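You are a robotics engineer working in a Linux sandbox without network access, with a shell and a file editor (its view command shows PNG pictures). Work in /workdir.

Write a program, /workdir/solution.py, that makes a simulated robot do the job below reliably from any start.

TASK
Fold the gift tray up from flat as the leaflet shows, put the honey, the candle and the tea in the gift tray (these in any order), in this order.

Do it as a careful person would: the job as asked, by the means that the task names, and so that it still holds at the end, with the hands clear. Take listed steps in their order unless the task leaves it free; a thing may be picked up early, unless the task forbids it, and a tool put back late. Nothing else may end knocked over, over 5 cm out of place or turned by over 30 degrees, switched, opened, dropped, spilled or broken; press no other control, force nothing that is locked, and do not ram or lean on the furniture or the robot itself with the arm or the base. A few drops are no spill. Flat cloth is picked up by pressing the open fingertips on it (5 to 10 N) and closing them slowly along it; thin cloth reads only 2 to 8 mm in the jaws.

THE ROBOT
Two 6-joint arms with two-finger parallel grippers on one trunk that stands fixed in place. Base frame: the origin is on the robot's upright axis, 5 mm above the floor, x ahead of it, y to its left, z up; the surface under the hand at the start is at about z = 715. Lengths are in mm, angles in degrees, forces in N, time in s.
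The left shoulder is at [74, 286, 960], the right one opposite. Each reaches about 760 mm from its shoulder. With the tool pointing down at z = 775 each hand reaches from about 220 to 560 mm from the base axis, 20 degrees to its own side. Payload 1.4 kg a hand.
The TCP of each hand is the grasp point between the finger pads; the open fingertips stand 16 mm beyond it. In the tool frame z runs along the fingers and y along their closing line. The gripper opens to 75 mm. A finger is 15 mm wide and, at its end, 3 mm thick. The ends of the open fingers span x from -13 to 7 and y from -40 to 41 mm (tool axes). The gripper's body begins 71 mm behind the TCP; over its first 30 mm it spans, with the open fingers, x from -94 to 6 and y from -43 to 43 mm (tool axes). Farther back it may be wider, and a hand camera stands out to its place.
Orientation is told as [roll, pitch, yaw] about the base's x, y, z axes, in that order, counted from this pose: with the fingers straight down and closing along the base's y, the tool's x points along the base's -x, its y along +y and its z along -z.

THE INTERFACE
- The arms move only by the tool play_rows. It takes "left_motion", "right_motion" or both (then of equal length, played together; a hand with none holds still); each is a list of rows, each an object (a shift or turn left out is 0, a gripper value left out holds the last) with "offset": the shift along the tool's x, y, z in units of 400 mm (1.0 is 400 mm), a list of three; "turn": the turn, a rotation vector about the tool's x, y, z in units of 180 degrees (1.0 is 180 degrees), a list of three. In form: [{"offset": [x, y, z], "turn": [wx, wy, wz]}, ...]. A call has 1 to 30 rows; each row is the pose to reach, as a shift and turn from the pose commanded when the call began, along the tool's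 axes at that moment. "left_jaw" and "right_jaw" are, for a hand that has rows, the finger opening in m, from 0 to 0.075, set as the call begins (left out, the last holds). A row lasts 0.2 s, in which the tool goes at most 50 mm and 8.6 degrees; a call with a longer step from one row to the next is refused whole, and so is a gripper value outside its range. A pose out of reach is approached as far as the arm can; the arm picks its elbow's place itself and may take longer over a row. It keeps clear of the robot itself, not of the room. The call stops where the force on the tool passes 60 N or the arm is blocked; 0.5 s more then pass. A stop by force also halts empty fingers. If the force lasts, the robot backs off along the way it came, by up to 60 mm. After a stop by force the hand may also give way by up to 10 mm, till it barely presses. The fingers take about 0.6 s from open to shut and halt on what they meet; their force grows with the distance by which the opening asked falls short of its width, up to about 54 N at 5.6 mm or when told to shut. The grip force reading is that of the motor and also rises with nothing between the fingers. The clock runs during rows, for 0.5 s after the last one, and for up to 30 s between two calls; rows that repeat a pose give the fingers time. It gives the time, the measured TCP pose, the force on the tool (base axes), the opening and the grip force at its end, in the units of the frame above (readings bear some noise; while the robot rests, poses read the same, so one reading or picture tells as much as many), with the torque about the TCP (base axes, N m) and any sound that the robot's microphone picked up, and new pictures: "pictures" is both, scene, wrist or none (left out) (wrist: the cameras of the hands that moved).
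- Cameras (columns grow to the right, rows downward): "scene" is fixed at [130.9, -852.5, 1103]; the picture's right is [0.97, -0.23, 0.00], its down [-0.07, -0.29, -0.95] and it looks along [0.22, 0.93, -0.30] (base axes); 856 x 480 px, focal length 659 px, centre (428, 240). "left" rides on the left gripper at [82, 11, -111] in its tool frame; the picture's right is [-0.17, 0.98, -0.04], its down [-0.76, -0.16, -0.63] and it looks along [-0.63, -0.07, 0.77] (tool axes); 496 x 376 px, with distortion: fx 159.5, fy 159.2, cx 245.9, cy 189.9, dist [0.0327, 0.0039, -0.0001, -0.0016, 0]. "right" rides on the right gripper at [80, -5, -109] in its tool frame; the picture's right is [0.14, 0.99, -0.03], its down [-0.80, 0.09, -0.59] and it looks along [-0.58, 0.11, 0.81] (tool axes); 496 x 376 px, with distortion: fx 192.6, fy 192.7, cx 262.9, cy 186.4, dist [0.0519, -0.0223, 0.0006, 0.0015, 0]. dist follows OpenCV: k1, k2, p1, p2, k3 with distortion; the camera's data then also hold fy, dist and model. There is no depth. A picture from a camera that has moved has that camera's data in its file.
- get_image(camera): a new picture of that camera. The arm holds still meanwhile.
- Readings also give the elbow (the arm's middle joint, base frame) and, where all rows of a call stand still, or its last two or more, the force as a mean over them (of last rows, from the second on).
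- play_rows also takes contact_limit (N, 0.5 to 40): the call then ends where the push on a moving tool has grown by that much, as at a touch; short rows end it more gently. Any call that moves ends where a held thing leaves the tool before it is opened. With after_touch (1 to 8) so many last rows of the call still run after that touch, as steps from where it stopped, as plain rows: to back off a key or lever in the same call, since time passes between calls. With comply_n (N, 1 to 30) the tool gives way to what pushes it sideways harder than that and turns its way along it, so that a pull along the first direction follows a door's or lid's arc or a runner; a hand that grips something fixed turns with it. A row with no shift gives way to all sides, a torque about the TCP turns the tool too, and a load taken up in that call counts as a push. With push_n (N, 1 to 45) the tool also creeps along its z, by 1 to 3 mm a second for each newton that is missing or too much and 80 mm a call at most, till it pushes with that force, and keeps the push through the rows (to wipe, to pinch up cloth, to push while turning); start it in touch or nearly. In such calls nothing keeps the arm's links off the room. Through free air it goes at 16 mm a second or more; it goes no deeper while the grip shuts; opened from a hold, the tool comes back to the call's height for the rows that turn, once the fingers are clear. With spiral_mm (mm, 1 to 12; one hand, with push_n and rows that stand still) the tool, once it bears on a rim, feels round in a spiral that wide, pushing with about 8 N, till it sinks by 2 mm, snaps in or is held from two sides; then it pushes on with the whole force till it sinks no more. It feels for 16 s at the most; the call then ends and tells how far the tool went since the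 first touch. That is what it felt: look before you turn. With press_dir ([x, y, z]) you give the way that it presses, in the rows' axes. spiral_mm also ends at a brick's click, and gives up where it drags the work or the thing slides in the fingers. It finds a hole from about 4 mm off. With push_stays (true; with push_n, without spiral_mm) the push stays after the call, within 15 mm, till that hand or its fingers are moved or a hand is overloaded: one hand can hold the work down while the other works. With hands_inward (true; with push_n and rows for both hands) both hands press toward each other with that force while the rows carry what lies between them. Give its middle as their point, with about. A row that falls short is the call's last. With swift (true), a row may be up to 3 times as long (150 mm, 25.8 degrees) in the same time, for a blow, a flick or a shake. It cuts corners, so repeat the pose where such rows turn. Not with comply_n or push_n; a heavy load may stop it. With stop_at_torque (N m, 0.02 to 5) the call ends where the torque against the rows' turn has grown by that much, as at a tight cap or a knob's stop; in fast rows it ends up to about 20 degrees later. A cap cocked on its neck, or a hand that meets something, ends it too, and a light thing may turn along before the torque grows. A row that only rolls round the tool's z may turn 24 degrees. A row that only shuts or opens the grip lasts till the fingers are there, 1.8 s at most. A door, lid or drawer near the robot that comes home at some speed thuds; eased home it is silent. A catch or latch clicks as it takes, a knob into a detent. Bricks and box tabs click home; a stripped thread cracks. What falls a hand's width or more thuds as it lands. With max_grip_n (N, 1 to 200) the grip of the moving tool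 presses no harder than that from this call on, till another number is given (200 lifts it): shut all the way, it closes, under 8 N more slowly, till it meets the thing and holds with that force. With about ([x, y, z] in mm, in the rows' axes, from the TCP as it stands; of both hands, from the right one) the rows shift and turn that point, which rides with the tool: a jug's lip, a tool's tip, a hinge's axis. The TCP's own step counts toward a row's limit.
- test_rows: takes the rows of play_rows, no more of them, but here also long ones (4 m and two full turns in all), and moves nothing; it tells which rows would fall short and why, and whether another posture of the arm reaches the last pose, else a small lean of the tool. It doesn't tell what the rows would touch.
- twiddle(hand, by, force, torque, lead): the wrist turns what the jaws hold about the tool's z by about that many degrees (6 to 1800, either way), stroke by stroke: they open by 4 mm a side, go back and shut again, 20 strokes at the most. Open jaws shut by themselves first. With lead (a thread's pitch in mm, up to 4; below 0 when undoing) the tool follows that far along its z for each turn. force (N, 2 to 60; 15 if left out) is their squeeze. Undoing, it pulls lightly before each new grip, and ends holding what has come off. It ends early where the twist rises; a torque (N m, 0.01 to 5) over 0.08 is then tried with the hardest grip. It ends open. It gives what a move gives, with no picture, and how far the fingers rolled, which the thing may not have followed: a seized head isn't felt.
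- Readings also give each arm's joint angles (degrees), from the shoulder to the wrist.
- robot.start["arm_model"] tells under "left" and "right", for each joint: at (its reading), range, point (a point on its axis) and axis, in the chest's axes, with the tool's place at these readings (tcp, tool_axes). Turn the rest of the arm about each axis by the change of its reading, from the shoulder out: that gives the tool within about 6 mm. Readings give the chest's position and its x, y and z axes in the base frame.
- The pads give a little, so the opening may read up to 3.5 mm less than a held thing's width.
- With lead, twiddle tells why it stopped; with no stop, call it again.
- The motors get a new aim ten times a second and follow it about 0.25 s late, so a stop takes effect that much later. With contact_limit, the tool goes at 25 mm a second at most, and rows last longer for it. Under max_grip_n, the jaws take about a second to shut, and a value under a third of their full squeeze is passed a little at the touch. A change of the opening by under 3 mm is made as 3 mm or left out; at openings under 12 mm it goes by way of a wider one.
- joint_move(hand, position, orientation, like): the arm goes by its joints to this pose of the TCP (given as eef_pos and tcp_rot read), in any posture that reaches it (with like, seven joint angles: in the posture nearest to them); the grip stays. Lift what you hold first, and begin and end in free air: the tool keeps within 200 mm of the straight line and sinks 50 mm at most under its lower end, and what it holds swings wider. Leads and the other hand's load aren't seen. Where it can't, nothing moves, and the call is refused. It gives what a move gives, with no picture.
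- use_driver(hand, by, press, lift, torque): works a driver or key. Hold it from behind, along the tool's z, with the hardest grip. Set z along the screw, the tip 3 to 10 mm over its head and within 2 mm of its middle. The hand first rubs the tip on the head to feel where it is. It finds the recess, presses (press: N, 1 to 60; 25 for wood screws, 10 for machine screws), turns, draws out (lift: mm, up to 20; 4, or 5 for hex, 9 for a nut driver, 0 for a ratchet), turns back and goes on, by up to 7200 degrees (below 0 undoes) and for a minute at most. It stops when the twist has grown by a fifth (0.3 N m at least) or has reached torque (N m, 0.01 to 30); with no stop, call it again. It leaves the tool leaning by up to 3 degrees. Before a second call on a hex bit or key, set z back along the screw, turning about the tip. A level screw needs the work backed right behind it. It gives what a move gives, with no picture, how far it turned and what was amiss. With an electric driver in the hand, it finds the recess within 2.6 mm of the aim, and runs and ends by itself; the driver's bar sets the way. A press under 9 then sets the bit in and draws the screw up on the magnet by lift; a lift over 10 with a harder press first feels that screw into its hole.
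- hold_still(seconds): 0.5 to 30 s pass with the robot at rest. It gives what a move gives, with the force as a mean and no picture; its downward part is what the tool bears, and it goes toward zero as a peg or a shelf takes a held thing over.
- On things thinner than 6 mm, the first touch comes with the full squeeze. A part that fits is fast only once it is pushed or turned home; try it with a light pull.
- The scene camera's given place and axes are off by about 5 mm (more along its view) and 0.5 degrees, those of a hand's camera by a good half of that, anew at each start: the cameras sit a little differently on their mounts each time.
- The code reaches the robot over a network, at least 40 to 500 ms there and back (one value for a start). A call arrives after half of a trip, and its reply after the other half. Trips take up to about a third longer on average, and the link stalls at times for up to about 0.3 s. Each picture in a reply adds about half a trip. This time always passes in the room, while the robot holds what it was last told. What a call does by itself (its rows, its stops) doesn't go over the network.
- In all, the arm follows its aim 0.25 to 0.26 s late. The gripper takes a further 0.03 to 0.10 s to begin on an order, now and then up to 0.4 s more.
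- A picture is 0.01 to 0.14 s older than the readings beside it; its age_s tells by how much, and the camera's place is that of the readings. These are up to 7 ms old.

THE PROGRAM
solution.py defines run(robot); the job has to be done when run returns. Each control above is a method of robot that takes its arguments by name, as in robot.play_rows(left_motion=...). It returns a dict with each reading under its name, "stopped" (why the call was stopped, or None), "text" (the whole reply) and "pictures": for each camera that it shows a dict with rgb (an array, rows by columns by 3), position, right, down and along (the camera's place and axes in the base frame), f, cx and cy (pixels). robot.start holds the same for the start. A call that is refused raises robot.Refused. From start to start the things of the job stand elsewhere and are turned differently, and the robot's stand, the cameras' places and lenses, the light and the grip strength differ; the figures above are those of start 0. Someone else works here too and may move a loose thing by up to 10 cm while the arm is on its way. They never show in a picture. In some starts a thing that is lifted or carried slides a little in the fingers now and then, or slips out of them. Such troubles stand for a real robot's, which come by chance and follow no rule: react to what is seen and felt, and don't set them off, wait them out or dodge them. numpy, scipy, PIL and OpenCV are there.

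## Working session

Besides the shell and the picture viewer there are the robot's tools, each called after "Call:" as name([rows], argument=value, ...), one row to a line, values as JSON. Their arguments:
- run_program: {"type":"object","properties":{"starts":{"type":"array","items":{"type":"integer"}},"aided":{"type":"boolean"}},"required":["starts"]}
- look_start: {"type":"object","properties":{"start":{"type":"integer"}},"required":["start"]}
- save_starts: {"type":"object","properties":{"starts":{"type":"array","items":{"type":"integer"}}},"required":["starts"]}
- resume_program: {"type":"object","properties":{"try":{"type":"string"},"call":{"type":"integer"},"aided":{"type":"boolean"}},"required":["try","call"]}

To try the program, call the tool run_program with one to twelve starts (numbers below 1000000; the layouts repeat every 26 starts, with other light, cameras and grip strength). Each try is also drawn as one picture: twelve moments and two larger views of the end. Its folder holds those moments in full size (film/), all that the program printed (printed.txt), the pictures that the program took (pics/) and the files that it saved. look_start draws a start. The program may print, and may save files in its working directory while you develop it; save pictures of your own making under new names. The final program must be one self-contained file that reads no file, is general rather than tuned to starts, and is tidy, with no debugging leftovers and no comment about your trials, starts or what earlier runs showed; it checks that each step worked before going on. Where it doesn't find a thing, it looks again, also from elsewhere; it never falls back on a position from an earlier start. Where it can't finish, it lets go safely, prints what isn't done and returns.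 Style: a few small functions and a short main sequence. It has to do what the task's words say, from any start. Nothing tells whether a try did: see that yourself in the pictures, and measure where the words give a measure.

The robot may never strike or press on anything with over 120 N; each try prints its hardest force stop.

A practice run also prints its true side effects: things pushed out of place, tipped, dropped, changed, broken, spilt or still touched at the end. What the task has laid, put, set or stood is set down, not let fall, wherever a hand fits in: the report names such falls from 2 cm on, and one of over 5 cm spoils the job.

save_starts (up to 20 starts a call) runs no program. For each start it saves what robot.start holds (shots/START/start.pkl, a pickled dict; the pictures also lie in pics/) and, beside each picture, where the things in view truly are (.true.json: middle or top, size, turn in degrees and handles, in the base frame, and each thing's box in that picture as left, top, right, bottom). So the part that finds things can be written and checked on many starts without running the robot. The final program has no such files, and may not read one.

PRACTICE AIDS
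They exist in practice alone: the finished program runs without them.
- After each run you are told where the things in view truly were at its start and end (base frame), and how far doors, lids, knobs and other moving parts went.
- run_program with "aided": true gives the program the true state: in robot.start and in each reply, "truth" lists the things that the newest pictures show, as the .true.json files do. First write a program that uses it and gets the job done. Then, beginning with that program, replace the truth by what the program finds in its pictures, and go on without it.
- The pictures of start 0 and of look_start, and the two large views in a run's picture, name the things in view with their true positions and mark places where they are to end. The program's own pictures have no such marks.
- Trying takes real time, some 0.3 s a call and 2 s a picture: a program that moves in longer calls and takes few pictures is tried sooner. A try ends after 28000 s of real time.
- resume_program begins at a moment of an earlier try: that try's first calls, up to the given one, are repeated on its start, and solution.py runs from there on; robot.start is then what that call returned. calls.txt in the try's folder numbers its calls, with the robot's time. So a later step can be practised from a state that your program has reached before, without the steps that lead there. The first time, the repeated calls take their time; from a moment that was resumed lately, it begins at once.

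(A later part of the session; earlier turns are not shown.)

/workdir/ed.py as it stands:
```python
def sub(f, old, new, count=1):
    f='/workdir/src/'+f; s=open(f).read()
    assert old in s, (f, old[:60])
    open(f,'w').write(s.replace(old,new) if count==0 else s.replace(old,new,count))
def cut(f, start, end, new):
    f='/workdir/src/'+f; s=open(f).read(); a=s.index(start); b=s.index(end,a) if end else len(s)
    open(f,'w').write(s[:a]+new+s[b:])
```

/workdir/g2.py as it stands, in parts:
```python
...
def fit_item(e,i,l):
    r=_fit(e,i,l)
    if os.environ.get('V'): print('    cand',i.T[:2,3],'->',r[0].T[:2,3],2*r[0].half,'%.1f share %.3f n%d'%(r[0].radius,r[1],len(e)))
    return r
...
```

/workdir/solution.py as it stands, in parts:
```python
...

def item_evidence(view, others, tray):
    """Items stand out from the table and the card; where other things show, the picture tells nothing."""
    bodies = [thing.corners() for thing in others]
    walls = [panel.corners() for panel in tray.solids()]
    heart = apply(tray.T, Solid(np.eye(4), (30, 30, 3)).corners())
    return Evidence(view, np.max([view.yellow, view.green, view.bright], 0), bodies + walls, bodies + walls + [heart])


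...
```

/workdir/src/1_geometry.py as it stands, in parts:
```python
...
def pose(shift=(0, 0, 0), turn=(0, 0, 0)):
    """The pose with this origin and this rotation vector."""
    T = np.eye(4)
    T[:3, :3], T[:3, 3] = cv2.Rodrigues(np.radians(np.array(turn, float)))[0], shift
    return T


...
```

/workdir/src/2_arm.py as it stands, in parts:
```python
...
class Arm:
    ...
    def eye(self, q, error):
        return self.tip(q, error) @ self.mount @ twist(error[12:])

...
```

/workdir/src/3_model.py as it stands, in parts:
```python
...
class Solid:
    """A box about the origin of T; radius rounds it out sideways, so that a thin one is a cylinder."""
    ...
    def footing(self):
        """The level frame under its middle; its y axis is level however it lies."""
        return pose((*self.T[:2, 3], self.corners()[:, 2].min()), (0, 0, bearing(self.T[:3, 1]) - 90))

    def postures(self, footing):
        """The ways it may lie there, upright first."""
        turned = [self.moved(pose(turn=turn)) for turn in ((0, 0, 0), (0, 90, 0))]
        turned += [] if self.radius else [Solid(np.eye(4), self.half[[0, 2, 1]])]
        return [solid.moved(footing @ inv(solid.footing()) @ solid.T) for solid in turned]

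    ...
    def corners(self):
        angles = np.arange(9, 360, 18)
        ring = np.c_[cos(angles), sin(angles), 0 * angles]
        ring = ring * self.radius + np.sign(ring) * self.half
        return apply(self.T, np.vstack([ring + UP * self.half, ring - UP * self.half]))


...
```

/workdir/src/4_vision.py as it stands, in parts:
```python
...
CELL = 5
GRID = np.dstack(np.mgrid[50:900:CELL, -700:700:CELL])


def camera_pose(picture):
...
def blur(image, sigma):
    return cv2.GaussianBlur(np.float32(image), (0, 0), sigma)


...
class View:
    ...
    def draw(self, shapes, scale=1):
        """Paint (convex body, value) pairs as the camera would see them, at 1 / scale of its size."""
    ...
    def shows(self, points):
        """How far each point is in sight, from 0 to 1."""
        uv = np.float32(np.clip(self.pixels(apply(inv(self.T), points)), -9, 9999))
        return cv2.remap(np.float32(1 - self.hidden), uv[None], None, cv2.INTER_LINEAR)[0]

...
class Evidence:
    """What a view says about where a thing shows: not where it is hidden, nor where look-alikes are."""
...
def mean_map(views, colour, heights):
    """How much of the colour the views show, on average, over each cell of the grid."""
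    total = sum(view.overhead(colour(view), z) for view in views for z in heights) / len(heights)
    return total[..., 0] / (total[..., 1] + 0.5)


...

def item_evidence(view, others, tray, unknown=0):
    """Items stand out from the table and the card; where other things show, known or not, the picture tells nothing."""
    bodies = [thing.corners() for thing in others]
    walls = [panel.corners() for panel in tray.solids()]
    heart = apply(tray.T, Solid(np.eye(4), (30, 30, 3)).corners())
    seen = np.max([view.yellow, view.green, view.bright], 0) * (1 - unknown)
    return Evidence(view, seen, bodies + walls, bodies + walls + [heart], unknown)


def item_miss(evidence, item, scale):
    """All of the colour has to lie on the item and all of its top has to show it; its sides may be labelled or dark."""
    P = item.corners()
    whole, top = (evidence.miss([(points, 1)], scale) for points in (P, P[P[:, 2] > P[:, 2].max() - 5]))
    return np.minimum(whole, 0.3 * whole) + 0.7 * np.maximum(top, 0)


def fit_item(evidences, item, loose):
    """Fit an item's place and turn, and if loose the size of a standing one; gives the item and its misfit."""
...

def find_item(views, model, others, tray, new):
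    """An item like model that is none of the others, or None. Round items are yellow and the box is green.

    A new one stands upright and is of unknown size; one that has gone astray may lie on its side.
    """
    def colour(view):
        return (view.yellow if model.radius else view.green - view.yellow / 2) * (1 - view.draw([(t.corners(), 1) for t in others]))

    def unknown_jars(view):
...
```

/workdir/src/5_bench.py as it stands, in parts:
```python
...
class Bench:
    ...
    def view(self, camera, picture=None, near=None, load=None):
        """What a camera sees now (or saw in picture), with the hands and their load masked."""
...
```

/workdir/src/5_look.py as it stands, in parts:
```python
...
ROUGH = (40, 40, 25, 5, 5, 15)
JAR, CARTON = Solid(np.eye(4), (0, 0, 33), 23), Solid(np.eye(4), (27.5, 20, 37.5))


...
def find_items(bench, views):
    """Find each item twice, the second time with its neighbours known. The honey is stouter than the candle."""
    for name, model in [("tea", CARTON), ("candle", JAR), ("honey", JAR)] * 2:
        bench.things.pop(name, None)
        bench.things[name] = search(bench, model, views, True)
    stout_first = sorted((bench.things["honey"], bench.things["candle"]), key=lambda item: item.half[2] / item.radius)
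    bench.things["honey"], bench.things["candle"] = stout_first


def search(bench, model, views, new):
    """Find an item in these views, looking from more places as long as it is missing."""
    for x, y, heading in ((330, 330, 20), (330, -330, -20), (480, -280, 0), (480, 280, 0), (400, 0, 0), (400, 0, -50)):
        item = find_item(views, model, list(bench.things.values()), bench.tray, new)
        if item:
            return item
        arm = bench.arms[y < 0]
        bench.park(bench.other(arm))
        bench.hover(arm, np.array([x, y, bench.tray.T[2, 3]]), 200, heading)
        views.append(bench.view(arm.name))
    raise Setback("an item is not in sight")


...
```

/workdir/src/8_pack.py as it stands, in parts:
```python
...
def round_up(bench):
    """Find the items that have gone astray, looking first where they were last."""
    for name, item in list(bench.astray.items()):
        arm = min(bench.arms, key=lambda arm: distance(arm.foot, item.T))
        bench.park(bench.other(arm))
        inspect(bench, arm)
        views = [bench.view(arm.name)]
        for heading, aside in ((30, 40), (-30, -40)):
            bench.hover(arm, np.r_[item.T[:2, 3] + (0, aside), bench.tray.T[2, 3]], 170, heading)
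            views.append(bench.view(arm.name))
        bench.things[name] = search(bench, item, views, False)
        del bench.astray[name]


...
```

```bash
cd /workdir && sed -n 1,75p src/3_model.py && python3 - <<'E'
from ed import *
sub('4_vision.py','''def item_evidence(view, others, tray, unknown=0):
    """Items stand out from the table and the card; where other things show, known or not, the picture tells nothing."""''','''def item_evidence(view, others, tray):
    """Items stand out from the table and the card; where other things show, the picture tells nothing."""''')
sub('4_vision.py','''    seen = np.max([view.yellow, view.green, view.bright], 0) * (1 - unknown)
    return Evidence(view, seen, bodies + walls, bodies + walls + [heart], unknown)
''','''    return Evidence(view, np.max([view.yellow, view.green, view.bright], 0), bodies + walls, bodies + walls + [heart])
''')
cut('4_vision.py','def find_item(',None,'''def find_item(views, model, others, tray, limit):
    """An item like model that is none of the others and misfits by less than limit, or None.

    Round items are yellow and the box is green. A new one stands upright and is of unknown size; one that has been
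    seen before may lie on its side.
    """
    def colour(view):
        own = view.yellow if model.radius else view.green - view.yellow / 4
        return own * (1 - view.draw([(thing.corners(), 1) for thing in others]))

    def error(guess, scale=2):
        return sum(norm(item_miss(e, guess, scale)) ** 2 for e in evidences)

    def fitted(posture, foot):
        for _ in range(2):
            guess = min((model.postures(pose(foot, (0, 0, a)))[posture] for a in range(0, 180, 20)), key=error)
            fit = fit_item(evidences, guess, new)
            foot = fit[0].footing()[:3, 3]
        return fit

    z, new = tray.T[2, 3], model in (JAR, CARTON)
    votes = mean_map(views, colour, z + np.array([20, 40, 55]))
    score = (blur(votes, 2) - 2 * blur(votes, 14)) * (norm(GRID, axis=2) < 800)
    for _ in range(4):
        cell = np.unravel_index(score.argmax(), score.shape)
        body = model.postures(pose((*GRID[cell], z)))[0].corners()
        evidences = [item_evidence(view, others, tray) for view in views if view.shows(body).mean() > 0.6]
        if score[cell] > 0.08 and evidences:
            fits = [fitted(posture, (*GRID[cell], z)) for posture in range(1 if new else 3)]
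            item, share = min(fits, key=lambda fit: error(fit[0], 1))
            if share < limit and np.abs(item.half - model.half).max() * new < 10 and abs(item.radius - model.radius) < 6:
                return item
        score[norm(GRID - GRID[cell], axis=2) < 50] = 0
    return None


''')
sub('4_vision.py','''GRID = np.dstack(np.mgrid[50:900:CELL, -700:700:CELL])
''','''GRID = np.dstack(np.mgrid[50:900:CELL, -700:700:CELL])
JAR, CARTON = Solid(np.eye(4), (0, 0, 33), 23), Solid(np.eye(4), (27.5, 20, 37.5))
''')
sub('5_look.py','''JAR, CARTON = Solid(np.eye(4), (0, 0, 33), 23), Solid(np.eye(4), (27.5, 20, 37.5))
''','')
sub('5_look.py','''    """Find each item twice, the second time with its neighbours known. The honey is stouter than the candle."""
    for name, model in [("tea", CARTON), ("candle", JAR), ("honey", JAR)] * 2:
        bench.things.pop(name, None)
        bench.things[name] = search(bench, model, views, True)
''','''    """Find each item roughly, then again with its neighbours known. The honey is stouter than the candle."""
    for limit, (name, model) in product((0.3, 0.12), (("tea", CARTON), ("candle", JAR), ("honey", JAR))):
        bench.things.pop(name, None)
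        bench.things[name] = search(bench, model, views, limit)
''')
sub('5_look.py','def search(bench, model, views, new):','def search(bench, model, views, limit=0.15):')
sub('5_look.py','bench.tray, new)','bench.tray, limit)')
sub('8_pack.py','search(bench, item, views, False)','search(bench, item, views)')
E
sed -i "s/print('    cand',/print('    cand %.2f'%sys._getframe(3 if sys.version_info<(3,12) else 2).f_locals['score'].max(),/" g2.py
V=1 python3 g2.py 077.16 077.17 075.8; python3 g2.py  077.15 077.14 077.13 077.12  075.9 075.10 075.11 | grep -v 'honey\|candle'
```

```text
# ---------------------------------------------------------------- the things

def crease(angle, reach, z=0):
    """A hinge's frame: y along the crease, the panel lying towards -x."""
    return pose(turn=(0, 0, angle)) @ pose((-reach, 0, z))


class Panel:
    """A piece of the blank: the panel it hangs on, its hinge, its outline and which of its edges are cut."""

    def __init__(self, parent, hinge, outline, cuts):
        self.parent, self.hinge = parent, hinge
        self.corners = np.array([(x, y, z) for x, y in outline for z in (-1.5, 1.5)])
        self.cuts = []
        for i in cuts:
            face = self.corners[2 * i:2 * i + 4]
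            normal = np.cross(face[2] - face[0], UP)
            self.cuts.append((face, normal * np.sign(normal @ (face[0] - self.corners.mean(0)))))


def blank():
    """The panels round the base; the tray's x points to the back wall and its y to the left end."""
    def strip(length, near, far):
        return [(0, near), (-length, far), (-length, -far), (0, -near)]

    ear = np.array([(0, 51.8), (-38, 48.8), (-63.4, 35.5), (-63.4, 5), (0, 2)])
    panels = {wall: Panel(None, crease(angle, 66.5, 1.5), strip(53.5, 100, 100), [1]) for wall, angle in zip(WALLS, (0, 180))}
    for end, s in ENDS.items():
        panels[end + " front ear"] = Panel("front wall", crease(-90 * s, 100), ear * (1, -s), [0, 1, 2])
        panels[end + " back ear"] = Panel("back wall", crease(90 * s, 100), ear * (1, s), [0, 1, 2])
        panels[end + " outer"] = Panel(None, crease(-90 * s, 103.3, 1.5), strip(53, 67.5, 67.5), [0, 2])
        panels[end + " top"] = Panel(end + " outer", crease(0, 53), strip(6.9, 64, 64), [])
        panels[end + " inner"] = Panel(end + " top", crease(0, 6.9), strip(52.2, 64, 61.5), [0, 1, 2])
    return panels


WALLS = ("front wall", "back wall")
ENDS = {"left": 1, "right": -1}
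PANELS = blank()
BASE = np.array(list(product((-66.5, 66.5), (-103.3, 103.3), (3,))))
SLOT = np.array(list(product((21, 49), (95, 99.5), (3,))))
HALF_HEART = np.array([(x, y, 3) for x, y in [(13.5, 0), (18.1, 5.4), (20.3, 10), (20.4, 16), (16.5, 23.7),
                                              (11.6, 26.9), (5.9, 27.9), (-2, 25.3), (-10.4, 18.4), (-28.3, 0)]])


def family(name):
    """A panel and all that hang on it."""
    return [name] + [m for n, panel in PANELS.items() if panel.parent == name for m in family(n)]


class Solid:
    """A box about the origin of T; radius rounds it out sideways, so that a thin one is a cylinder."""

    def __init__(self, T, half, radius=0):
        self.T, self.half, self.radius = T, np.array(half, float), radius

    def moved(self, T):
        return Solid(T, self.half, self.radius)

    def footing(self):
        """The level frame under its middle; its y axis is level however it lies."""
        return pose((*self.T[:2, 3], self.corners()[:, 2].min()), (0, 0, bearing(self.T[:3, 1]) - 90))

    def postures(self, footing):
        """The ways it may lie there, upright first."""
        turned = [self.moved(pose(turn=turn)) for turn in ((0, 0, 0), (0, 90, 0))]
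        turned += [] if self.radius else [Solid(np.eye(4), self.half[[0, 2, 1]])]
        return [solid.moved(footing @ inv(solid.footing()) @ solid.T) for solid in turned]

    def gap(self, balls):
        def outside(d):
            return norm(np.maximum(d, 0), axis=1) + np.minimum(d.max(1), 0)

        d = np.abs((balls[:, :3] - self.T[:3, 3]) @ self.T[:3, :3]) - self.half
        return (outside(np.c_[outside(d[:, :2]) - self.radius, d[:, 2]]) - balls[:, 3]).min()
077.16
    cand 0.40 [ 420. -455.] -> [ 407.  -416.9] [56.6 40.4 81.9] 0.0 share 0.194 n6
    cand 0.40 [ 407.  -416.9] -> [ 404.6 -412.2] [57.4 40.5 83.6] 0.0 share 0.186 n6
    cand 0.57 [360. 250.] -> [368.5 264.5] [ 0.   0.  61.9] 22.5 share 0.027 n6
    cand 0.57 [368.5 264.5] -> [368.8 265.4] [ 0.   0.  61.3] 22.5 share 0.025 n6
    cand 0.43 [ 365. -350.] -> [ 381.7 -364.1] [ 0.   0.  66.9] 23.3 share 0.001 n8
    cand 0.43 [ 381.7 -364.1] -> [ 382.  -364.3] [ 0.   0.  66.8] 23.4 share 0.001 n8
    cand 0.32 [ 420. -455.] -> [ 418.3 -431.2] [53.6 40.  74.5] 0.0 share 0.029 n6
    cand 0.32 [ 418.3 -431.2] -> [ 417.3 -433.6] [54.3 40.  72.6] 0.0 share 0.005 n6
    cand 0.57 [360. 250.] -> [368.5 264.5] [ 0.   0.  61.9] 22.5 share 0.027 n6
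    cand 0.57 [368.5 264.5] -> [368.8 265.4] [ 0.   0.  61.3] 22.5 share 0.025 n6
    cand 0.53 [ 370. -355.] -> [ 382.  -364.4] [ 0.   0.  67.1] 23.4 share 0.001 n8
    cand 0.53 [ 382.  -364.4] -> [ 381.9 -364.4] [ 0.   0.  67.1] 23.4 share 0.001 n8
   honey (380,262,107) d[-7.4 -5.   1.2] size[0.  0.  3.3] r-0.5 yaw0 tilt0
   candle (380,-372,-67) d[ 5.7 -0.8 -2. ] size[ 0.   0.  -3.9] r0.4 yaw0 tilt0
   tea (417,-445,-172) d[4.1 3.  0.8] size[3.3 3.  3.6] r0.0 yaw1 tilt0
077.17
    cand 0.37 [ 540. -135.] -> [ 509.1 -111.2] [55.9 40.  77.8] 0.0 share 0.150 n8
    cand 0.37 [ 509.1 -111.2] -> [ 502.  -107.2] [56.6 40.1 80.5] 0.0 share 0.121 n8
    cand 0.59 [595. -85.] -> [598.6 -88.3] [ 0.   0.  65.1] 22.5 share 0.011 n10
    cand 0.59 [598.6 -88.3] -> [598.7 -88.5] [ 0.   0.  65.1] 22.5 share 0.011 n10
    cand 0.42 [220. 460.] -> [221.7 452.2] [ 0.   0.  66.6] 24.3 share 0.011 n2
    cand 0.42 [221.7 452.2] -> [221.6 452.4] [ 0.   0.  66.4] 24.2 share 0.012 n2
    cand 0.34 [ 540. -140.] -> [ 507.  -112.7] [55.  40.1 78.3] 0.0 share 0.066 n8
    cand 0.34 [ 507.  -112.7] -> [ 502.5 -107.8] [56.3 40.1 80.2] 0.0 share 0.047 n8
    cand 0.60 [595. -85.] -> [598.7 -88.3] [ 0.   0.  65.1] 22.5 share 0.014 n10
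    cand 0.60 [598.7 -88.3] -> [598.7 -88.4] [ 0.  0. 65.] 22.5 share 0.014 n10
    cand 0.42 [220. 460.] -> [221.7 452.2] [ 0.   0.  66.6] 24.3 share 0.011 n2
    cand 0.42 [221.7 452.2] -> [221.6 452.4] [ 0.   0.  66.4] 24.2 share 0.012 n2
   honey (223,453,21) d[-2.9 -4.   3.7] size[0.  0.  7.4] r-1.3 yaw0 tilt0
   candle (595,-94,-149) d[ 2.3  2.2 -2. ] size[ 0.  0. -3.] r2.0 yaw0 tilt0
   tea (495,-114,68) d[6.  2.8 0.6] size[-2.7 -2.9  1.2] r0.0 yaw-5 tilt0
075.8
    cand 0.40 [ 305. -295.] -> [ 289.2 -280.5] [55.5 40.1 82.9] 0.0 share 0.026 n3
    cand 0.40 [ 289.2 -280.5] -> [ 289.1 -280.4] [55.4 40.1 82.9] 0.0 share 0.025 n3
    cand 0.58 [ 435. -215.] -> [ 438.2 -221.6] [ 0.   0.  69.1] 23.5 share 0.003 n8
    cand 0.58 [ 438.2 -221.6] -> [ 438.4 -221.8] [ 0.   0.  69.1] 23.5 share 0.002 n8
    cand 0.51 [235. 380.] -> [236.3 386.3] [ 0.   0.  60.1] 23.5 share 0.010 n2
    cand 0.51 [236.3 386.3] -> [236.2 386.4] [ 0.  0. 60.] 23.6 share 0.009 n2
    cand 0.39 [ 305. -295.] -> [ 289.2 -280.5] [55.5 40.1 82.9] 0.0 share 0.026 n3
    cand 0.39 [ 289.2 -280.5] -> [ 289.1 -280.4] [55.4 40.1 82.9] 0.0 share 0.025 n3
    cand 0.58 [ 435. -215.] -> [ 438.2 -221.6] [ 0.   0.  69.1] 23.5 share 0.003 n8
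    cand 0.58 [ 438.2 -221.6] -> [ 438.4 -221.8] [ 0.   0.  69.1] 23.5 share 0.002 n8
    cand 0.51 [235. 380.] -> [236.3 386.3] [ 0.   0.  60.1] 23.5 share 0.010 n2
    cand 0.51 [236.3 386.3] -> [236.2 386.4] [ 0.  0. 60.] 23.6 share 0.009 n2
   honey (212,399,148) d[15.4  1.9  1.5] size[0. 0. 4.] r-0.4 yaw0 tilt0
   candle (439,-204,155) d[-9.4 -3.2 -2. ] size[ 0.   0.  -1.9] r0.5 yaw0 tilt0
   tea (292,-273,-142) d[-11.7   7.1   2.9] size[0.4 0.1 7.9] r0.0 yaw-1 tilt0
077.15
   tea (428,-244,23) d[ 7.5  0.  -0. ] size[1.4 1.8 0.9] r0.0 yaw2 tilt0
077.14
   tea (269,-373,-88) d[ 6.5 -2.   1. ] size[-0.8 -2.3  2. ] r0.0 yaw2 tilt0
077.13
   tea (456,-394,-35) d[8.3 0.9 0.1] size[ 2.7  1.8 -0.7] r0.0 yaw1 tilt0
077.12
   tea (379,-217,135) d[ 1.1 -1.4  0.8] size[0.5 0.2 0.6] r0.0 yaw0 tilt0
075.9
   tea (491,-239,45) d[ 0.8 -5.2 -0.4] size[ 2.7  1.9 -1.7] r0.0 yaw0 tilt0
075.10
   tea (479,-173,-7) d[17.   4.5  0.5] size[ 2.4  0.9 -0. ] r0.0 yaw1 tilt0
075.11
   tea (332,-399,147) d[4.1 0.6 0.7] size[3.  2.8 1.4] r0.0 yaw0 tilt0
```

```bash
cd /workdir && cat src/6_strokes.py src/7_fold.py
```

```text
# ---------------------------------------------------------------- strokes

def astride(H, x, y, z, roll, width, heading, tilt):
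    """The hand closing across the crease H, its inner fingertip at (x, y, z), rolled inwards about the crease."""
    return H @ pose((x, y, z), (0, roll, 0)) @ hand((-width / 2, 0, abs(tilt) / 10), heading, (0, tilt))


def land(T, width, force, height=90, aside=(0, 0, 0)):
    """Come down on T, from a little aside, and bear on it."""
    above = pose(aside) @ T
    return [Key(raised(above, height), width), Key(raised(above, 40), width, rest=0, speed=80),
            Key(raised(above, 9), width, rest=0, speed=80), Key(raised(T, 7), width, exact=True),
            Key(raised(T, -2), width, speed=25), Key(raised(T, -2), width, -force * UP, rest=2)]


def hold_stroke(spot, tray):
    """Bear on the base at one end and brace it against the hand that works at the other."""
    keys = land(tray.T @ spot, 0, 32)
    return keys + [Key(keys[-1].T, 0, keys[-1].push[:3] - 3 * np.sign(spot[1, 3]) * tray.T[:3, 1])]


def drag_stroke(route, spot, heading, tilt, tray):
    """Bear on the base and drag the tray along the route; this shifts it but cannot turn it."""
    grip, way = hand((0, spot, 3), heading, (tilt, 0)), (route[-1] - tray.T)[:3, 3]
    slide = [Key(T @ grip, 0, 1.8 * way / norm(way) - 7 * UP, rest=0) for T in route]
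    return land(tray.T @ grip, 0, 6) + slide + [Key(slide[-1].T, rest=3), Key(raised(slide[-1].T, 90), speed=100)]


def wall_stroke(name, spot, heading, tilt, roll, tray):
    """Pin the base with one finger, press the wall's edge with the other and roll the wall up with the hand.

    A flat wall needs a firm grip; the base is then pinned close to the crease, which catches the finger if it slides.
    """
    H, angle, length = tray.hinge(name), tray.angles[name], 53.5
    out, up, flat = length * cos(angle), length * sin(angle), angle < 10
    inset, force = 2.5 if flat else min(50, 72 - out), 32
    shut = dict(jaw=max(13, inset * cos(roll) + 3 - inset * sin(roll) * np.tan(np.radians(75 - roll))),
                grip=34 if flat else 12)

    def at(a, width, z=-0.5):
        return astride(H, inset, spot, z, a, width, heading, tilt)

    def pinned(a, width, share=1, **how):
        """share moves the load from the outer finger (-1) to the inner one (1)."""
        moment = force * width * cos(a) / 2 - np.interp(width, (20, 70), (250, 60))
        return Key(at(a, width), width, np.r_[-force * UP, H[:3, 1] * share * moment], speed=18, **how)

    def span(a):
        rise = np.clip((up + inset * sin(a)) / length, 0, 0.75)
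        return min(out + inset, length * np.sqrt(1 - rise ** 2) + inset * cos(a))

    if flat:
        keys = land(at(-3, 63, 1.5), 63, force, 80) + [pinned(-3, 54, -0.2)]
    else:
        keys = land(at(-3, 75, 1.5), 75, force, 80, H[:3, 0] * min(0, 62 - out - inset))
    keys += [pinned(-3, span(0), 0.7, rest=3, **shut), pinned(1, span(0), rest=3 * flat, **shut)]
    keys += [pinned(a, span(a), rest=8 * (a == roll), **shut) for a in range(8, roll + 1, 8)]
    keys += [Key(at(a, 75), 75, -10 * UP, rest=a == 0) for a in (roll, roll / 2, 0)]
    return keys + [Key(keys[-1].T, 75), Key(raised(keys[-1].T, 80), 75, speed=100)]


def crease_stroke(name, spot, heading, tilt, roll, tray):
    """Press a wall far over with one finger, till the other meets the base, so that it springs back to upright."""
    H, span = tray.hinge(name), 13.5 / sin(roll)

    def key(angle, radius, lean=roll, width=span, force=0, height=0, **how):
        x, _, z = apply(pose(turn=(0, angle, 0)), (-radius, 0, -1.5)) + apply(pose(turn=(0, lean, 0)), (width, 0, 0))
        push = 3.5 * bool(force) * H[:3, 0] - force * UP
        return Key(astride(H, x, spot, z + height, lean, width, heading, tilt), width, push, **how)

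    come = [key(40, 50, 0, 65, height=58), key(40, 50, 0, 65), key(80, 35, 12)]
    press = [key(105, 36, force=1), key(118, 39, force=4), key(130, 40, force=8), key(142, 40, force=15),
             key(155, 40, force=32, rest=20, speed=18), key(150, 40, force=8), key(120, 38)]
    return come + press + come[::-1]


def grip_stroke(name, route, spot, heading, tilt, tray):
    """Take a standing wall by its faces and move the tray along the route with it."""
    def at(T, angle, radius=37):
        wall = T @ PANELS[name].hinge @ pose(turn=(0, angle, 0))
        return wall @ pose((-radius, spot, 0), (0, -90, 0)) @ hand((0, 0, 0), heading, (0, tilt))

    angle, shut = min(90, tray.angles[name] + 5), dict(jaw=0, grip=18)
    first, last = at(tray.T, angle), at(route[-1], angle)
    keys = [Key(at(tray.T, angle, 100), 45), Key(first, 45, exact=True), Key(first, 3, rest=3, **shut)]
    keys += [Key(at(T, angle), 3, rest=0, **shut) for T in route] + [Key(last, 3, **shut)]
    return keys + [Key(last, 50), Key(raised(last, -8), 30), Key(raised(last, 32), 30), Key(raised(last, 32), rest=2)]


def ear_stroke(name, heading, swivel, lean, tray):
    """Sweep an ear far round its crease with the shut fingers, so that it springs back to square."""
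    H, angle, up = tray.hinge(name), tray.angles[name], np.sign(PANELS[name].corners[0, 1])
    low = fingers(0)[fingers(0)[:, 2] > -30]

    def at(a, off=0):
        s = (a + 25) / 181
        T = tray.T @ hand((0, 0, 0), heading + up * swivel * s, lean + 12 * s * (H[:3, 2] @ tray.T[:3, :2]))
        E = H @ pose(turn=(0, a, 0))
        bulge = (low[:, :3] @ T[:3, :3].T @ E[:3, 2] + low[:, 3]).max()
        T[:3, 3] = apply(E, (-48, up * np.interp(a, (0, 65, 90, 150), (12, 26, 24, 14)), -1.5 - off - bulge))
        return T

    keys = [Key(raised(at(angle, 10), 70)), Key(at(angle, 10))]
    keys += [Key(at(a), rest=10 * (a == 156)) for a in np.linspace(angle, 156, 9)]
    return keys + [Key(at(115), rest=0), Key(at(78)), Key(raised(at(78), 65))]


def nudge_stroke(outer, spot, heading, tilt, roll, tray):
    """Slide the shut fingers along the table against the far edge of a flat end flap and curl it up by friction."""
    H, flat = tray.hinge(outer), tray.bent(dict.fromkeys(family(outer), 0))

    def at(a, off=0, z=0):
        E = flat.bent(dict(zip(family(outer), a * np.array([0.2, 0.4, 0.4])))).frame(family(outer)[-1])
        edge = apply(inv(H) @ E, (-52.2 - off, 0, 0))
        return astride(H, edge[0], spot, edge[2] + z, min(roll, 24 - a / 2.5), 5, heading, tilt)

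    keys = [Key(at(0, 7, 90)), Key(at(0, 7, 45), rest=0), Key(at(0, 7, 6), exact=True),
            Key(at(0, 7, -2), push=-3 * UP, speed=25), Key(at(0, 0, -2), push=H[:3, :3] @ (10, 0, -3), rest=2)]
    keys += [Key(at(a), push=(H @ pose(turn=(0, a, 0)))[:3, :3] @ (8, 0, 0.8 + a / 30), rest=7 * (a == 84), speed=40)
             for a in range(12, 85, 12)]
    return keys + [Key(at(84, 25)), Key(at(0, 30, 110), rest=3)]


def hoist_stroke(outer, heading, tilt, roll, tray):
    """Take the upright far half of an end flap by its faces and draw the near half up with it."""
    H, start = tray.hinge(outer), np.clip(tray.curl(outer) - 90, -25, roll)
    spot = apply(inv(H) @ tray.frame(family(outer)[-1]), (-26, 0, 0))

    def key(share, width, back=0, force=0, **how):
        angle, lean = np.array([tray.angles[outer], start]) * (1 - share) + np.array([95, roll]) * share
        x, _, z = spot if share == 0 else (30 * sin(lean) - 55 * cos(angle), 0, 30 * cos(lean) + 55 * sin(angle))
        T = astride(H, x, 0, z, lean, 0, heading, tilt) @ pose((0, 0, -back))
        return Key(T, width, H[:3, :3] @ (force * sin(angle), 0, force * cos(angle)), **how)

    keys = [key(0, 45, 60), key(0, 45, exact=True), key(0, 3, rest=3, jaw=0, grip=18)]
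    keys += [key(share, 3, 0, 3, rest=8 * (share == 1), jaw=0, grip=18) for share in (0.2, 0.4, 0.6, 0.8, 1)]
    return keys + [key(0.55, 3, jaw=0, grip=18), key(0.55, 45), key(0.55, 45, 45)]


def prop_stroke(name, spot, heading, tilt, tray):
    """Pin the base with one finger and with the other draw a wall that has come to lean outwards back to upright."""
    def at(width, force=0, height=0, **how):
        return Key(astride(tray.hinge(name), 18, spot, 1.5 + height, 9, width, heading, tilt), width, -force * UP, **how)

    keys = land(at(62).T, 62, 10, 80) + [at(width, 10, -2) for width in (52, 42, 34)]
    return keys + [at(25, 10, -2, jaw=22, grip=4, rest=3), at(36, 10, -2), at(36), at(50, height=10), at(50, height=80)]


def end_stroke(outer, heading, tilt, lean, tray):
    """Scoop a lifted end flap up and over the ears, tuck it down inside and squeeze it till its tabs snap in."""
    def key(x, z, roll, width=0, force=0, down=0, **how):
        push = H[:3, :3] @ (-x, 0, -z) * force / np.hypot(x, z) - down * UP  # force is towards the crease
        return Key(astride(H, x, 0, z, roll, width, heading, tilt), width, push, exact=z == 4, **how)

    H = tray.hinge(outer)
    if tray.curl(outer) < 68 and tray.angles[outer] < 20:
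        scoop = [(-122, 85, -12), (-122, 45, -12), (-122, 4, -12), (-102, 5, -20), (-82, 26, -lean),
                 (-60, 12, -lean, 0, 2.5), (-52, 28, -lean, 0, 2.5), (-36, 46, -28, 15, 1.5)]
        over = [(-24, 63, -28, 45), (-10, 75, -28, 45), (8, 78, -28, 45), (24, 70, -24, 45), (33, 56, -20, 45)]
    else:  # it is curled up already: the outer finger has to raise it
        scoop = [(-100, 85, -12), (-100, 45, -12), (-100, 4, -12), (-72, 6, -lean), (-50, 6, -lean), (-42, 20, -45),
                 (-31, 34, -50)]
        over = [(-13, 55, -50, 55), (4, 76, -50, 55), (28, 74, -44, 48), (35, 62, -32, 44), (35, 52, -20, 42)]
    tuck = [(37, 40, -12, 46), (36, 20, 0, 42), (25, 12, 0, 28), (27, 10, 16, 39)]
    squeeze = [(23, 11, 16, 34), (18, 12, 8, 25)]
    wring = [(10, 13, 0, 12), (9, 12, 8, 15, 0, 5), (9, 12, 14, 20, 0, 9), (9, 12, 18, 23, 0, 10)]
    keys = [key(*k) for k in scoop + over + tuck]
    for clamped in (squeeze + wring, wring[:3]):  # rolling the shut jaws draws the inner wall down
        keys += [key(*k, jaw=0, grip=28, rest=2) for k in clamped] + [key(15, 13, 6, 28)]
    return keys + [key(41, 14, 0, 75), key(41, 90, 0, 75)]


# ---------------------------------------------------------------- plans: lists of (clearance, arm, stroke)

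TILTS = (0, 10, -10, 20, -20)
SPOTS = (0, 35, -35, 70, -70)


def plan_wall(bench, name, tray):
    variants = product(bench.arms, SPOTS, (90, -90), TILTS[:1 if tray.angles[name] < 5 else 5], (40, 32))
    options = [(abs(spot) / 600 + abs(tilt) / 50 - roll / 30, arm, partial(wall_stroke, name, spot, heading, tilt, roll))
               for arm, spot, heading, tilt, roll in variants]
    return [bench.choose(options, tray, family(name))]


def with_holder(bench, arm, options, tray, skip, swing=()):
    """Have the other arm hold the base down at its own end, as upright as the working arm and the balls swing let it."""
    holder = bench.other(arm)
    places = product(((0, 0), (0, -12), (20, -24), (-25, 0)), ((62, 0), (62, 12), (55, 24)), range(-90, 61, 30))
    spots = [hand((x, y * holder.side, 3 + np.hypot(back, lean) / 7), heading * holder.side, (back, lean * holder.side))
             for (x, back), (y, lean), heading in places]
    holds = [(2 * norm(T[:2, 2]) + abs(apply(T, (-22, 0, -55))[0]) / 80 - 0.6 * holder.bears_on(tray.T @ T),
              holder, partial(hold_stroke, T)) for T in spots]
    spot = min(spots, key=lambda T: apply(T, (-45, 0, -180)) @ (0.3, -holder.side, 0))  # the one most out of the way
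    for _ in range(2):
        job = bench.choose(options, tray, skip, holder.balls(tray.T @ spot, 0))
        hold = bench.choose(holds, tray, (), np.vstack([*(arm.balls(key.T, key.width) for key in job[2](tray)), *swing]))
        spot = hold[2].args[0]
        if job[0] > 0.7:
            break
    return [hold, job]


def plan_crease(bench, name, tray):
    def plan(arm):
        own = arm.side * PANELS[name].hinge[1, 1]
        options = [(spot / 300 + abs(tilt) / 50 - roll / 60, arm, partial(crease_stroke, name, own * spot, heading, tilt, roll))
                   for spot, heading, tilt, roll in product((45, 65, 85), (90, -90), TILTS, (22, 16))]
        return with_holder(bench, arm, options, tray, family(name), swing)

    edge = np.linspace((-53.5, -100, 0), (-53.5, 100, 0), 21)
    swing = [(*p, -8) for a in range(95, 156, 12) for p in apply(tray.bent({name: a}).frame(name), edge)]
    return max(map(plan, bench.arms), key=ease)


def plan_ear(bench, name, tray):
    end, wall, _ = name.split()
    arm, sense = bench.arms[end == "right"], np.sign(PANELS[name].corners[0, 1])
    leans = [(0, 0)] + [(size, way) for size in (12, 24) for way in range(0, 360, 45)]
    options = []
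    for heading, swivel, (size, way) in product(arm.side * np.arange(0, 136, 15), (0, 45), leans):
        angles = np.array([0, 30, 156, 156])
        askew = heading + sense * (swivel * angles / 156 - angles) - (0 if wall == "front" else 180)
        leading = np.maximum(0, cos(askew) - 0.15).sum()  # the fingers' sloping side should trail
        options.append((size / 100 + swivel / 600 + leading / 4, arm,
                        partial(ear_stroke, name, heading, swivel, size * np.array([cos(way), sin(way)]))))
    return with_holder(bench, arm, options, tray, [name])


def plan_nudge(bench, outer, tray):
    arm = bench.arms["right" in outer]
    options = [(abs(spot) / 200 + abs(tilt) / 25 - roll / 20, arm, partial(nudge_stroke, outer, spot, heading, tilt, roll))
               for spot, heading, tilt, roll in product((0, 10, -10), (90, -90), TILTS, (8, 0))]
    return with_holder(bench, arm, options, tray, family(outer))


def plan_hoist(bench, outer, tray):
    arm = bench.arms["right" in outer]
    options = [(abs(tilt) / 50 - roll / 60, arm, partial(hoist_stroke, outer, heading, tilt, roll))
               for heading, tilt, roll in product((90, -90), TILTS, (20, 10, 0))]
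    return with_holder(bench, arm, options, tray, family(outer))


def plan_prop(bench, name, tray):
    options = [(abs(tilt) / 50 + abs(spot) / 300, arm, partial(prop_stroke, name, spot, heading, tilt))
               for arm, spot, heading, tilt in product(bench.arms, SPOTS[:3], (90, -90), TILTS)]
    return [bench.choose(options, tray, [name])]


def plan_end(bench, outer, tray):
    arm = bench.arms["right" in outer]
    options = [(abs(tilt) / 50 - lean / 40, arm, partial(end_stroke, outer, heading, tilt, lean))
               for heading, tilt, lean in product((90, -90), TILTS, (42, 35, 28))]
    return with_holder(bench, arm, options, tray, [name for name in PANELS if arm.name in name])


def plan_move(bench, route, tray):
    """Move the tray by a standing wall, or else by dragging it."""
    if tray.standing():
        options = [(abs(spot) / 600 + abs(tilt) / 70, arm, partial(grip_stroke, wall, route, spot, heading, tilt))
                   for wall, arm, spot, heading, tilt in product(tray.standing(), bench.arms, SPOTS, (90, -90), TILTS)]
        return [bench.choose(options, tray, PANELS)]
    options = [(abs(spot) / 200 + abs(tilt) / 60, arm, partial(drag_stroke, route, spot, heading, tilt))
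               for arm, spot, heading, tilt in product(bench.arms, (0, 40, -40), range(-90, 91, 30), (0, -15, -30))]
    return [bench.choose(options, tray)]


def ease(plan):
    return min(clearance for clearance, _, _ in plan)


def awkwardness(T):
    """How far a pose of the tray is from the one that both arms reach best."""
    return norm(((T[0, 3] - 385) / 40, T[1, 3] / 150, bearing(T[:3, 0]) / 14))


def routes(bench):
    """Ways to unlike poses on which the tray touches nothing and stays on the table, the handiest first."""
    tray = bench.tray
    rim, body = (apply(inv(tray.T), tray.rim(names)) for names in (PANELS, WALLS))

    def room(T):
        balls = np.c_[apply(T, rim), np.zeros(len(rim))]
        on_table = (apply(T, body) @ bench.brink[:3]).min() + bench.brink[3]
        return np.array([thing.gap(balls) for thing in bench.things.values()] + [on_table + 18])

    needed = np.minimum(room(tray.T) - 2, 18)
    moves = sorted(product((-15, 0, 15), (-20, 0, 20), (-6, 0, 6) if tray.standing() else (0,)), key=np.count_nonzero)
    found, seen = [((0, 0, 0), [tray.T])], {(0, 0, 0)}
    for (x, y, a), route in found:
        for cell in [(x + dx, y + dy, a + da) for dx, dy, da in moves]:
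            if cell not in seen and abs(cell[0]) <= 135 and abs(cell[1]) <= 180 and abs(cell[2]) <= 54:
                seen.add(cell)
                T = pose((*cell[:2], 0)) @ tray.T @ pose(turn=(0, 0, cell[2]))
                if (room(T) >= needed).all():
                    found.append((cell, route + [T]))
    given = []
    for cell, route in sorted(found, key=lambda f: awkwardness(f[1][-1]) + norm(f[0][:2]) / 150):
        if all((np.abs(np.subtract(cell, other)) > (20, 25, 7)).any() for other in given):
            given.append(cell)
            yield route


# ---------------------------------------------------------------- folding

def make(bench, arm, stroke):
    """Go to a stroke's start, look at the tray from there and make the stroke."""
    planned = bench.tray.T
    bench.release(arm)
    bench.travel(arm, stroke(bench.tray)[0])
    track(bench, arm)
    if steps(planned, bench.tray.T, 22, 7) > 1:
        raise Setback("the tray has moved")
    keys = stroke(bench.tray)
    bench.failed.append((arm, stroke))
    arm.follow(keys)
    bench.failed.pop()
    for _ in range(3):
        if arm.width > 1 and not keys[-1].width:  # the card clings to a pad: set it down again
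            arm.follow(keys[-5:])


def perform(bench, plan, worked=None):
    """Carry out a plan, the other hand holding the tray or at rest, and look at the result."""
    if ease(plan) < 0:
        raise Setback("there is no room for the hands")
    _, arm, stroke = plan[-1]
    other, bench.unseen, before = bench.other(arm), (arm, worked), bench.tray.curl(worked)
    if len(plan) == 1:
        bench.park(other)
    elif not other.bears_on(plan[0][2](bench.tray)[-1].T):
        bench.park(arm)
        make(bench, other, plan[0][2])
    make(bench, arm, stroke)
    (track if stroke.func in (nudge_stroke, prop_stroke) else inspect)(bench, arm, worked)
    bench.unseen = None
    if worked and bench.tray.curl(worked) < before + 4:
        bench.failed.append((arm, stroke))


def take_stock(bench):
    """Free the hands after a stop, and see what a stroke that broke off has done."""
    bench.recover()
    if bench.unseen:
        (arm, worked), bench.unseen = bench.unseen, None
        bench.park(arm)
        bench.park(bench.other(arm))
        inspect(bench, arm, worked)


def centre(bench):
    """Move the tray to where both arms reach it best."""
    for route in islice(routes(bench), 4):
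        if awkwardness(route[-1]) < awkwardness(bench.tray.T) - 0.6:
            plan = plan_move(bench, route, bench.tray)
            if ease(plan) > 0.2:
                return perform(bench, plan)


def plan_room(bench, planner, now):
    """A move of the tray after which a plan comes out with more ease than now, or None."""
    best, choice = max(0, now + 0.15), None
    for route in islice(routes(bench), 80 if now < 0 else 10):
        score = ease(planner(bench.tray.moved(route[-1])))
        if score > best:
            move = plan_move(bench, route, bench.tray)
            if ease(move) > 0:
                best, choice = score, move
        if best > 0.55:
            break
    return choice


def work(bench, planner, name):
    """Work on a panel, moving the tray first if the hands lack room."""
    planner = partial(planner, bench, name)
    plan = planner(bench.tray)
    move = plan_room(bench, planner, ease(plan)) if ease(plan) < TIGHT else None
    if move:
        perform(bench, move)
        plan = planner(bench.tray)
    perform(bench, plan, name)


def repeat(bench, step, done, tries, what):
    """Do step until done() tells that it has worked."""
    for _ in range(tries):
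        try:
            take_stock(bench)
            if done():
                return
            step()
        except (Setback, bench.robot.Refused) as trouble:
            print("Trying again to %s: %s" % (what, trouble))
    if not done():
        raise GivenUp(what)


def fold(bench, planner, name, wanted, least, tries):
    """Work on a panel till it stays at the angle wanted; with each try a little less will do, down to least."""
    demands = iter(np.linspace(wanted, least, tries + 1))
    repeat(bench, partial(work, bench, planner, name), lambda: bench.tray.angles[name] >= next(demands), tries, "fold the " + name)


def open_ends(bench):
    """An end is shut once its two tabs have clicked and it stays upright."""
    for outer, tabs in bench.tabs.items():
        if bench.tray.angles[outer] < 72:
            bench.tabs[outer] = 0
        elif tabs >= 2:
            bench.tray = bench.tray.bent({name: 90 for name in PANELS if name.startswith(outer.split()[0])})
    return [outer for outer, tabs in bench.tabs.items() if tabs < 2]


def close_end(bench, turns):
    """Lift an end flap and roll it over. The ends take turns, since a shut end holds the walls up for the other."""
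    def lifted():
        return bench.tray.rim(family(outer))[:, 2].max() > bench.tray.T[2, 3] + 17

    outer = next(outer for outer in turns if outer in open_ends(bench))
    for wall in WALLS if len(open_ends(bench)) == 2 else ():  # the ears of a leaning wall stand in the flap's way
        plan = plan_prop(bench, wall, bench.tray)
        if ease(plan) > 0:
            perform(bench, plan)
    if not lifted():
        work(bench, plan_nudge, outer)
    if bench.tray.angles[outer] < 15 and bench.tray.curl(outer) > 68:
        work(bench, plan_hoist, outer)
    if lifted():
        clicks = sum(arm.clicks for arm in bench.arms)
        try:
            work(bench, plan_end, outer)
            bench.tabs[outer] += 0.7  # staying upright after three strokes counts as much as the two clicks
        finally:
            bench.tabs[outer] += sum(arm.clicks for arm in bench.arms) - clicks


def fold_tray(bench):
    """As the leaflet shows: the long walls up, their ears in, each end flap up, over and down into its slots."""
    for wall in sorted(WALLS, key=lambda wall: -ease(plan_wall(bench, wall, bench.tray))):
        fold(bench, plan_wall, wall, 56, 52, 12)
        with suppress(Setback):
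            centre(bench)
    for wall in WALLS:
        fold(bench, plan_crease, wall, 87, 78, 5)
    for ear in (name for name in PANELS if "ear" in name):
        fold(bench, plan_ear, ear, 70, 60, 5)
    repeat(bench, partial(close_end, bench, cycle(list(bench.tabs))), lambda: not open_ends(bench), 14, "close both ends")
    bench.tray = bench.tray.bent(dict.fromkeys(PANELS, 90))
```

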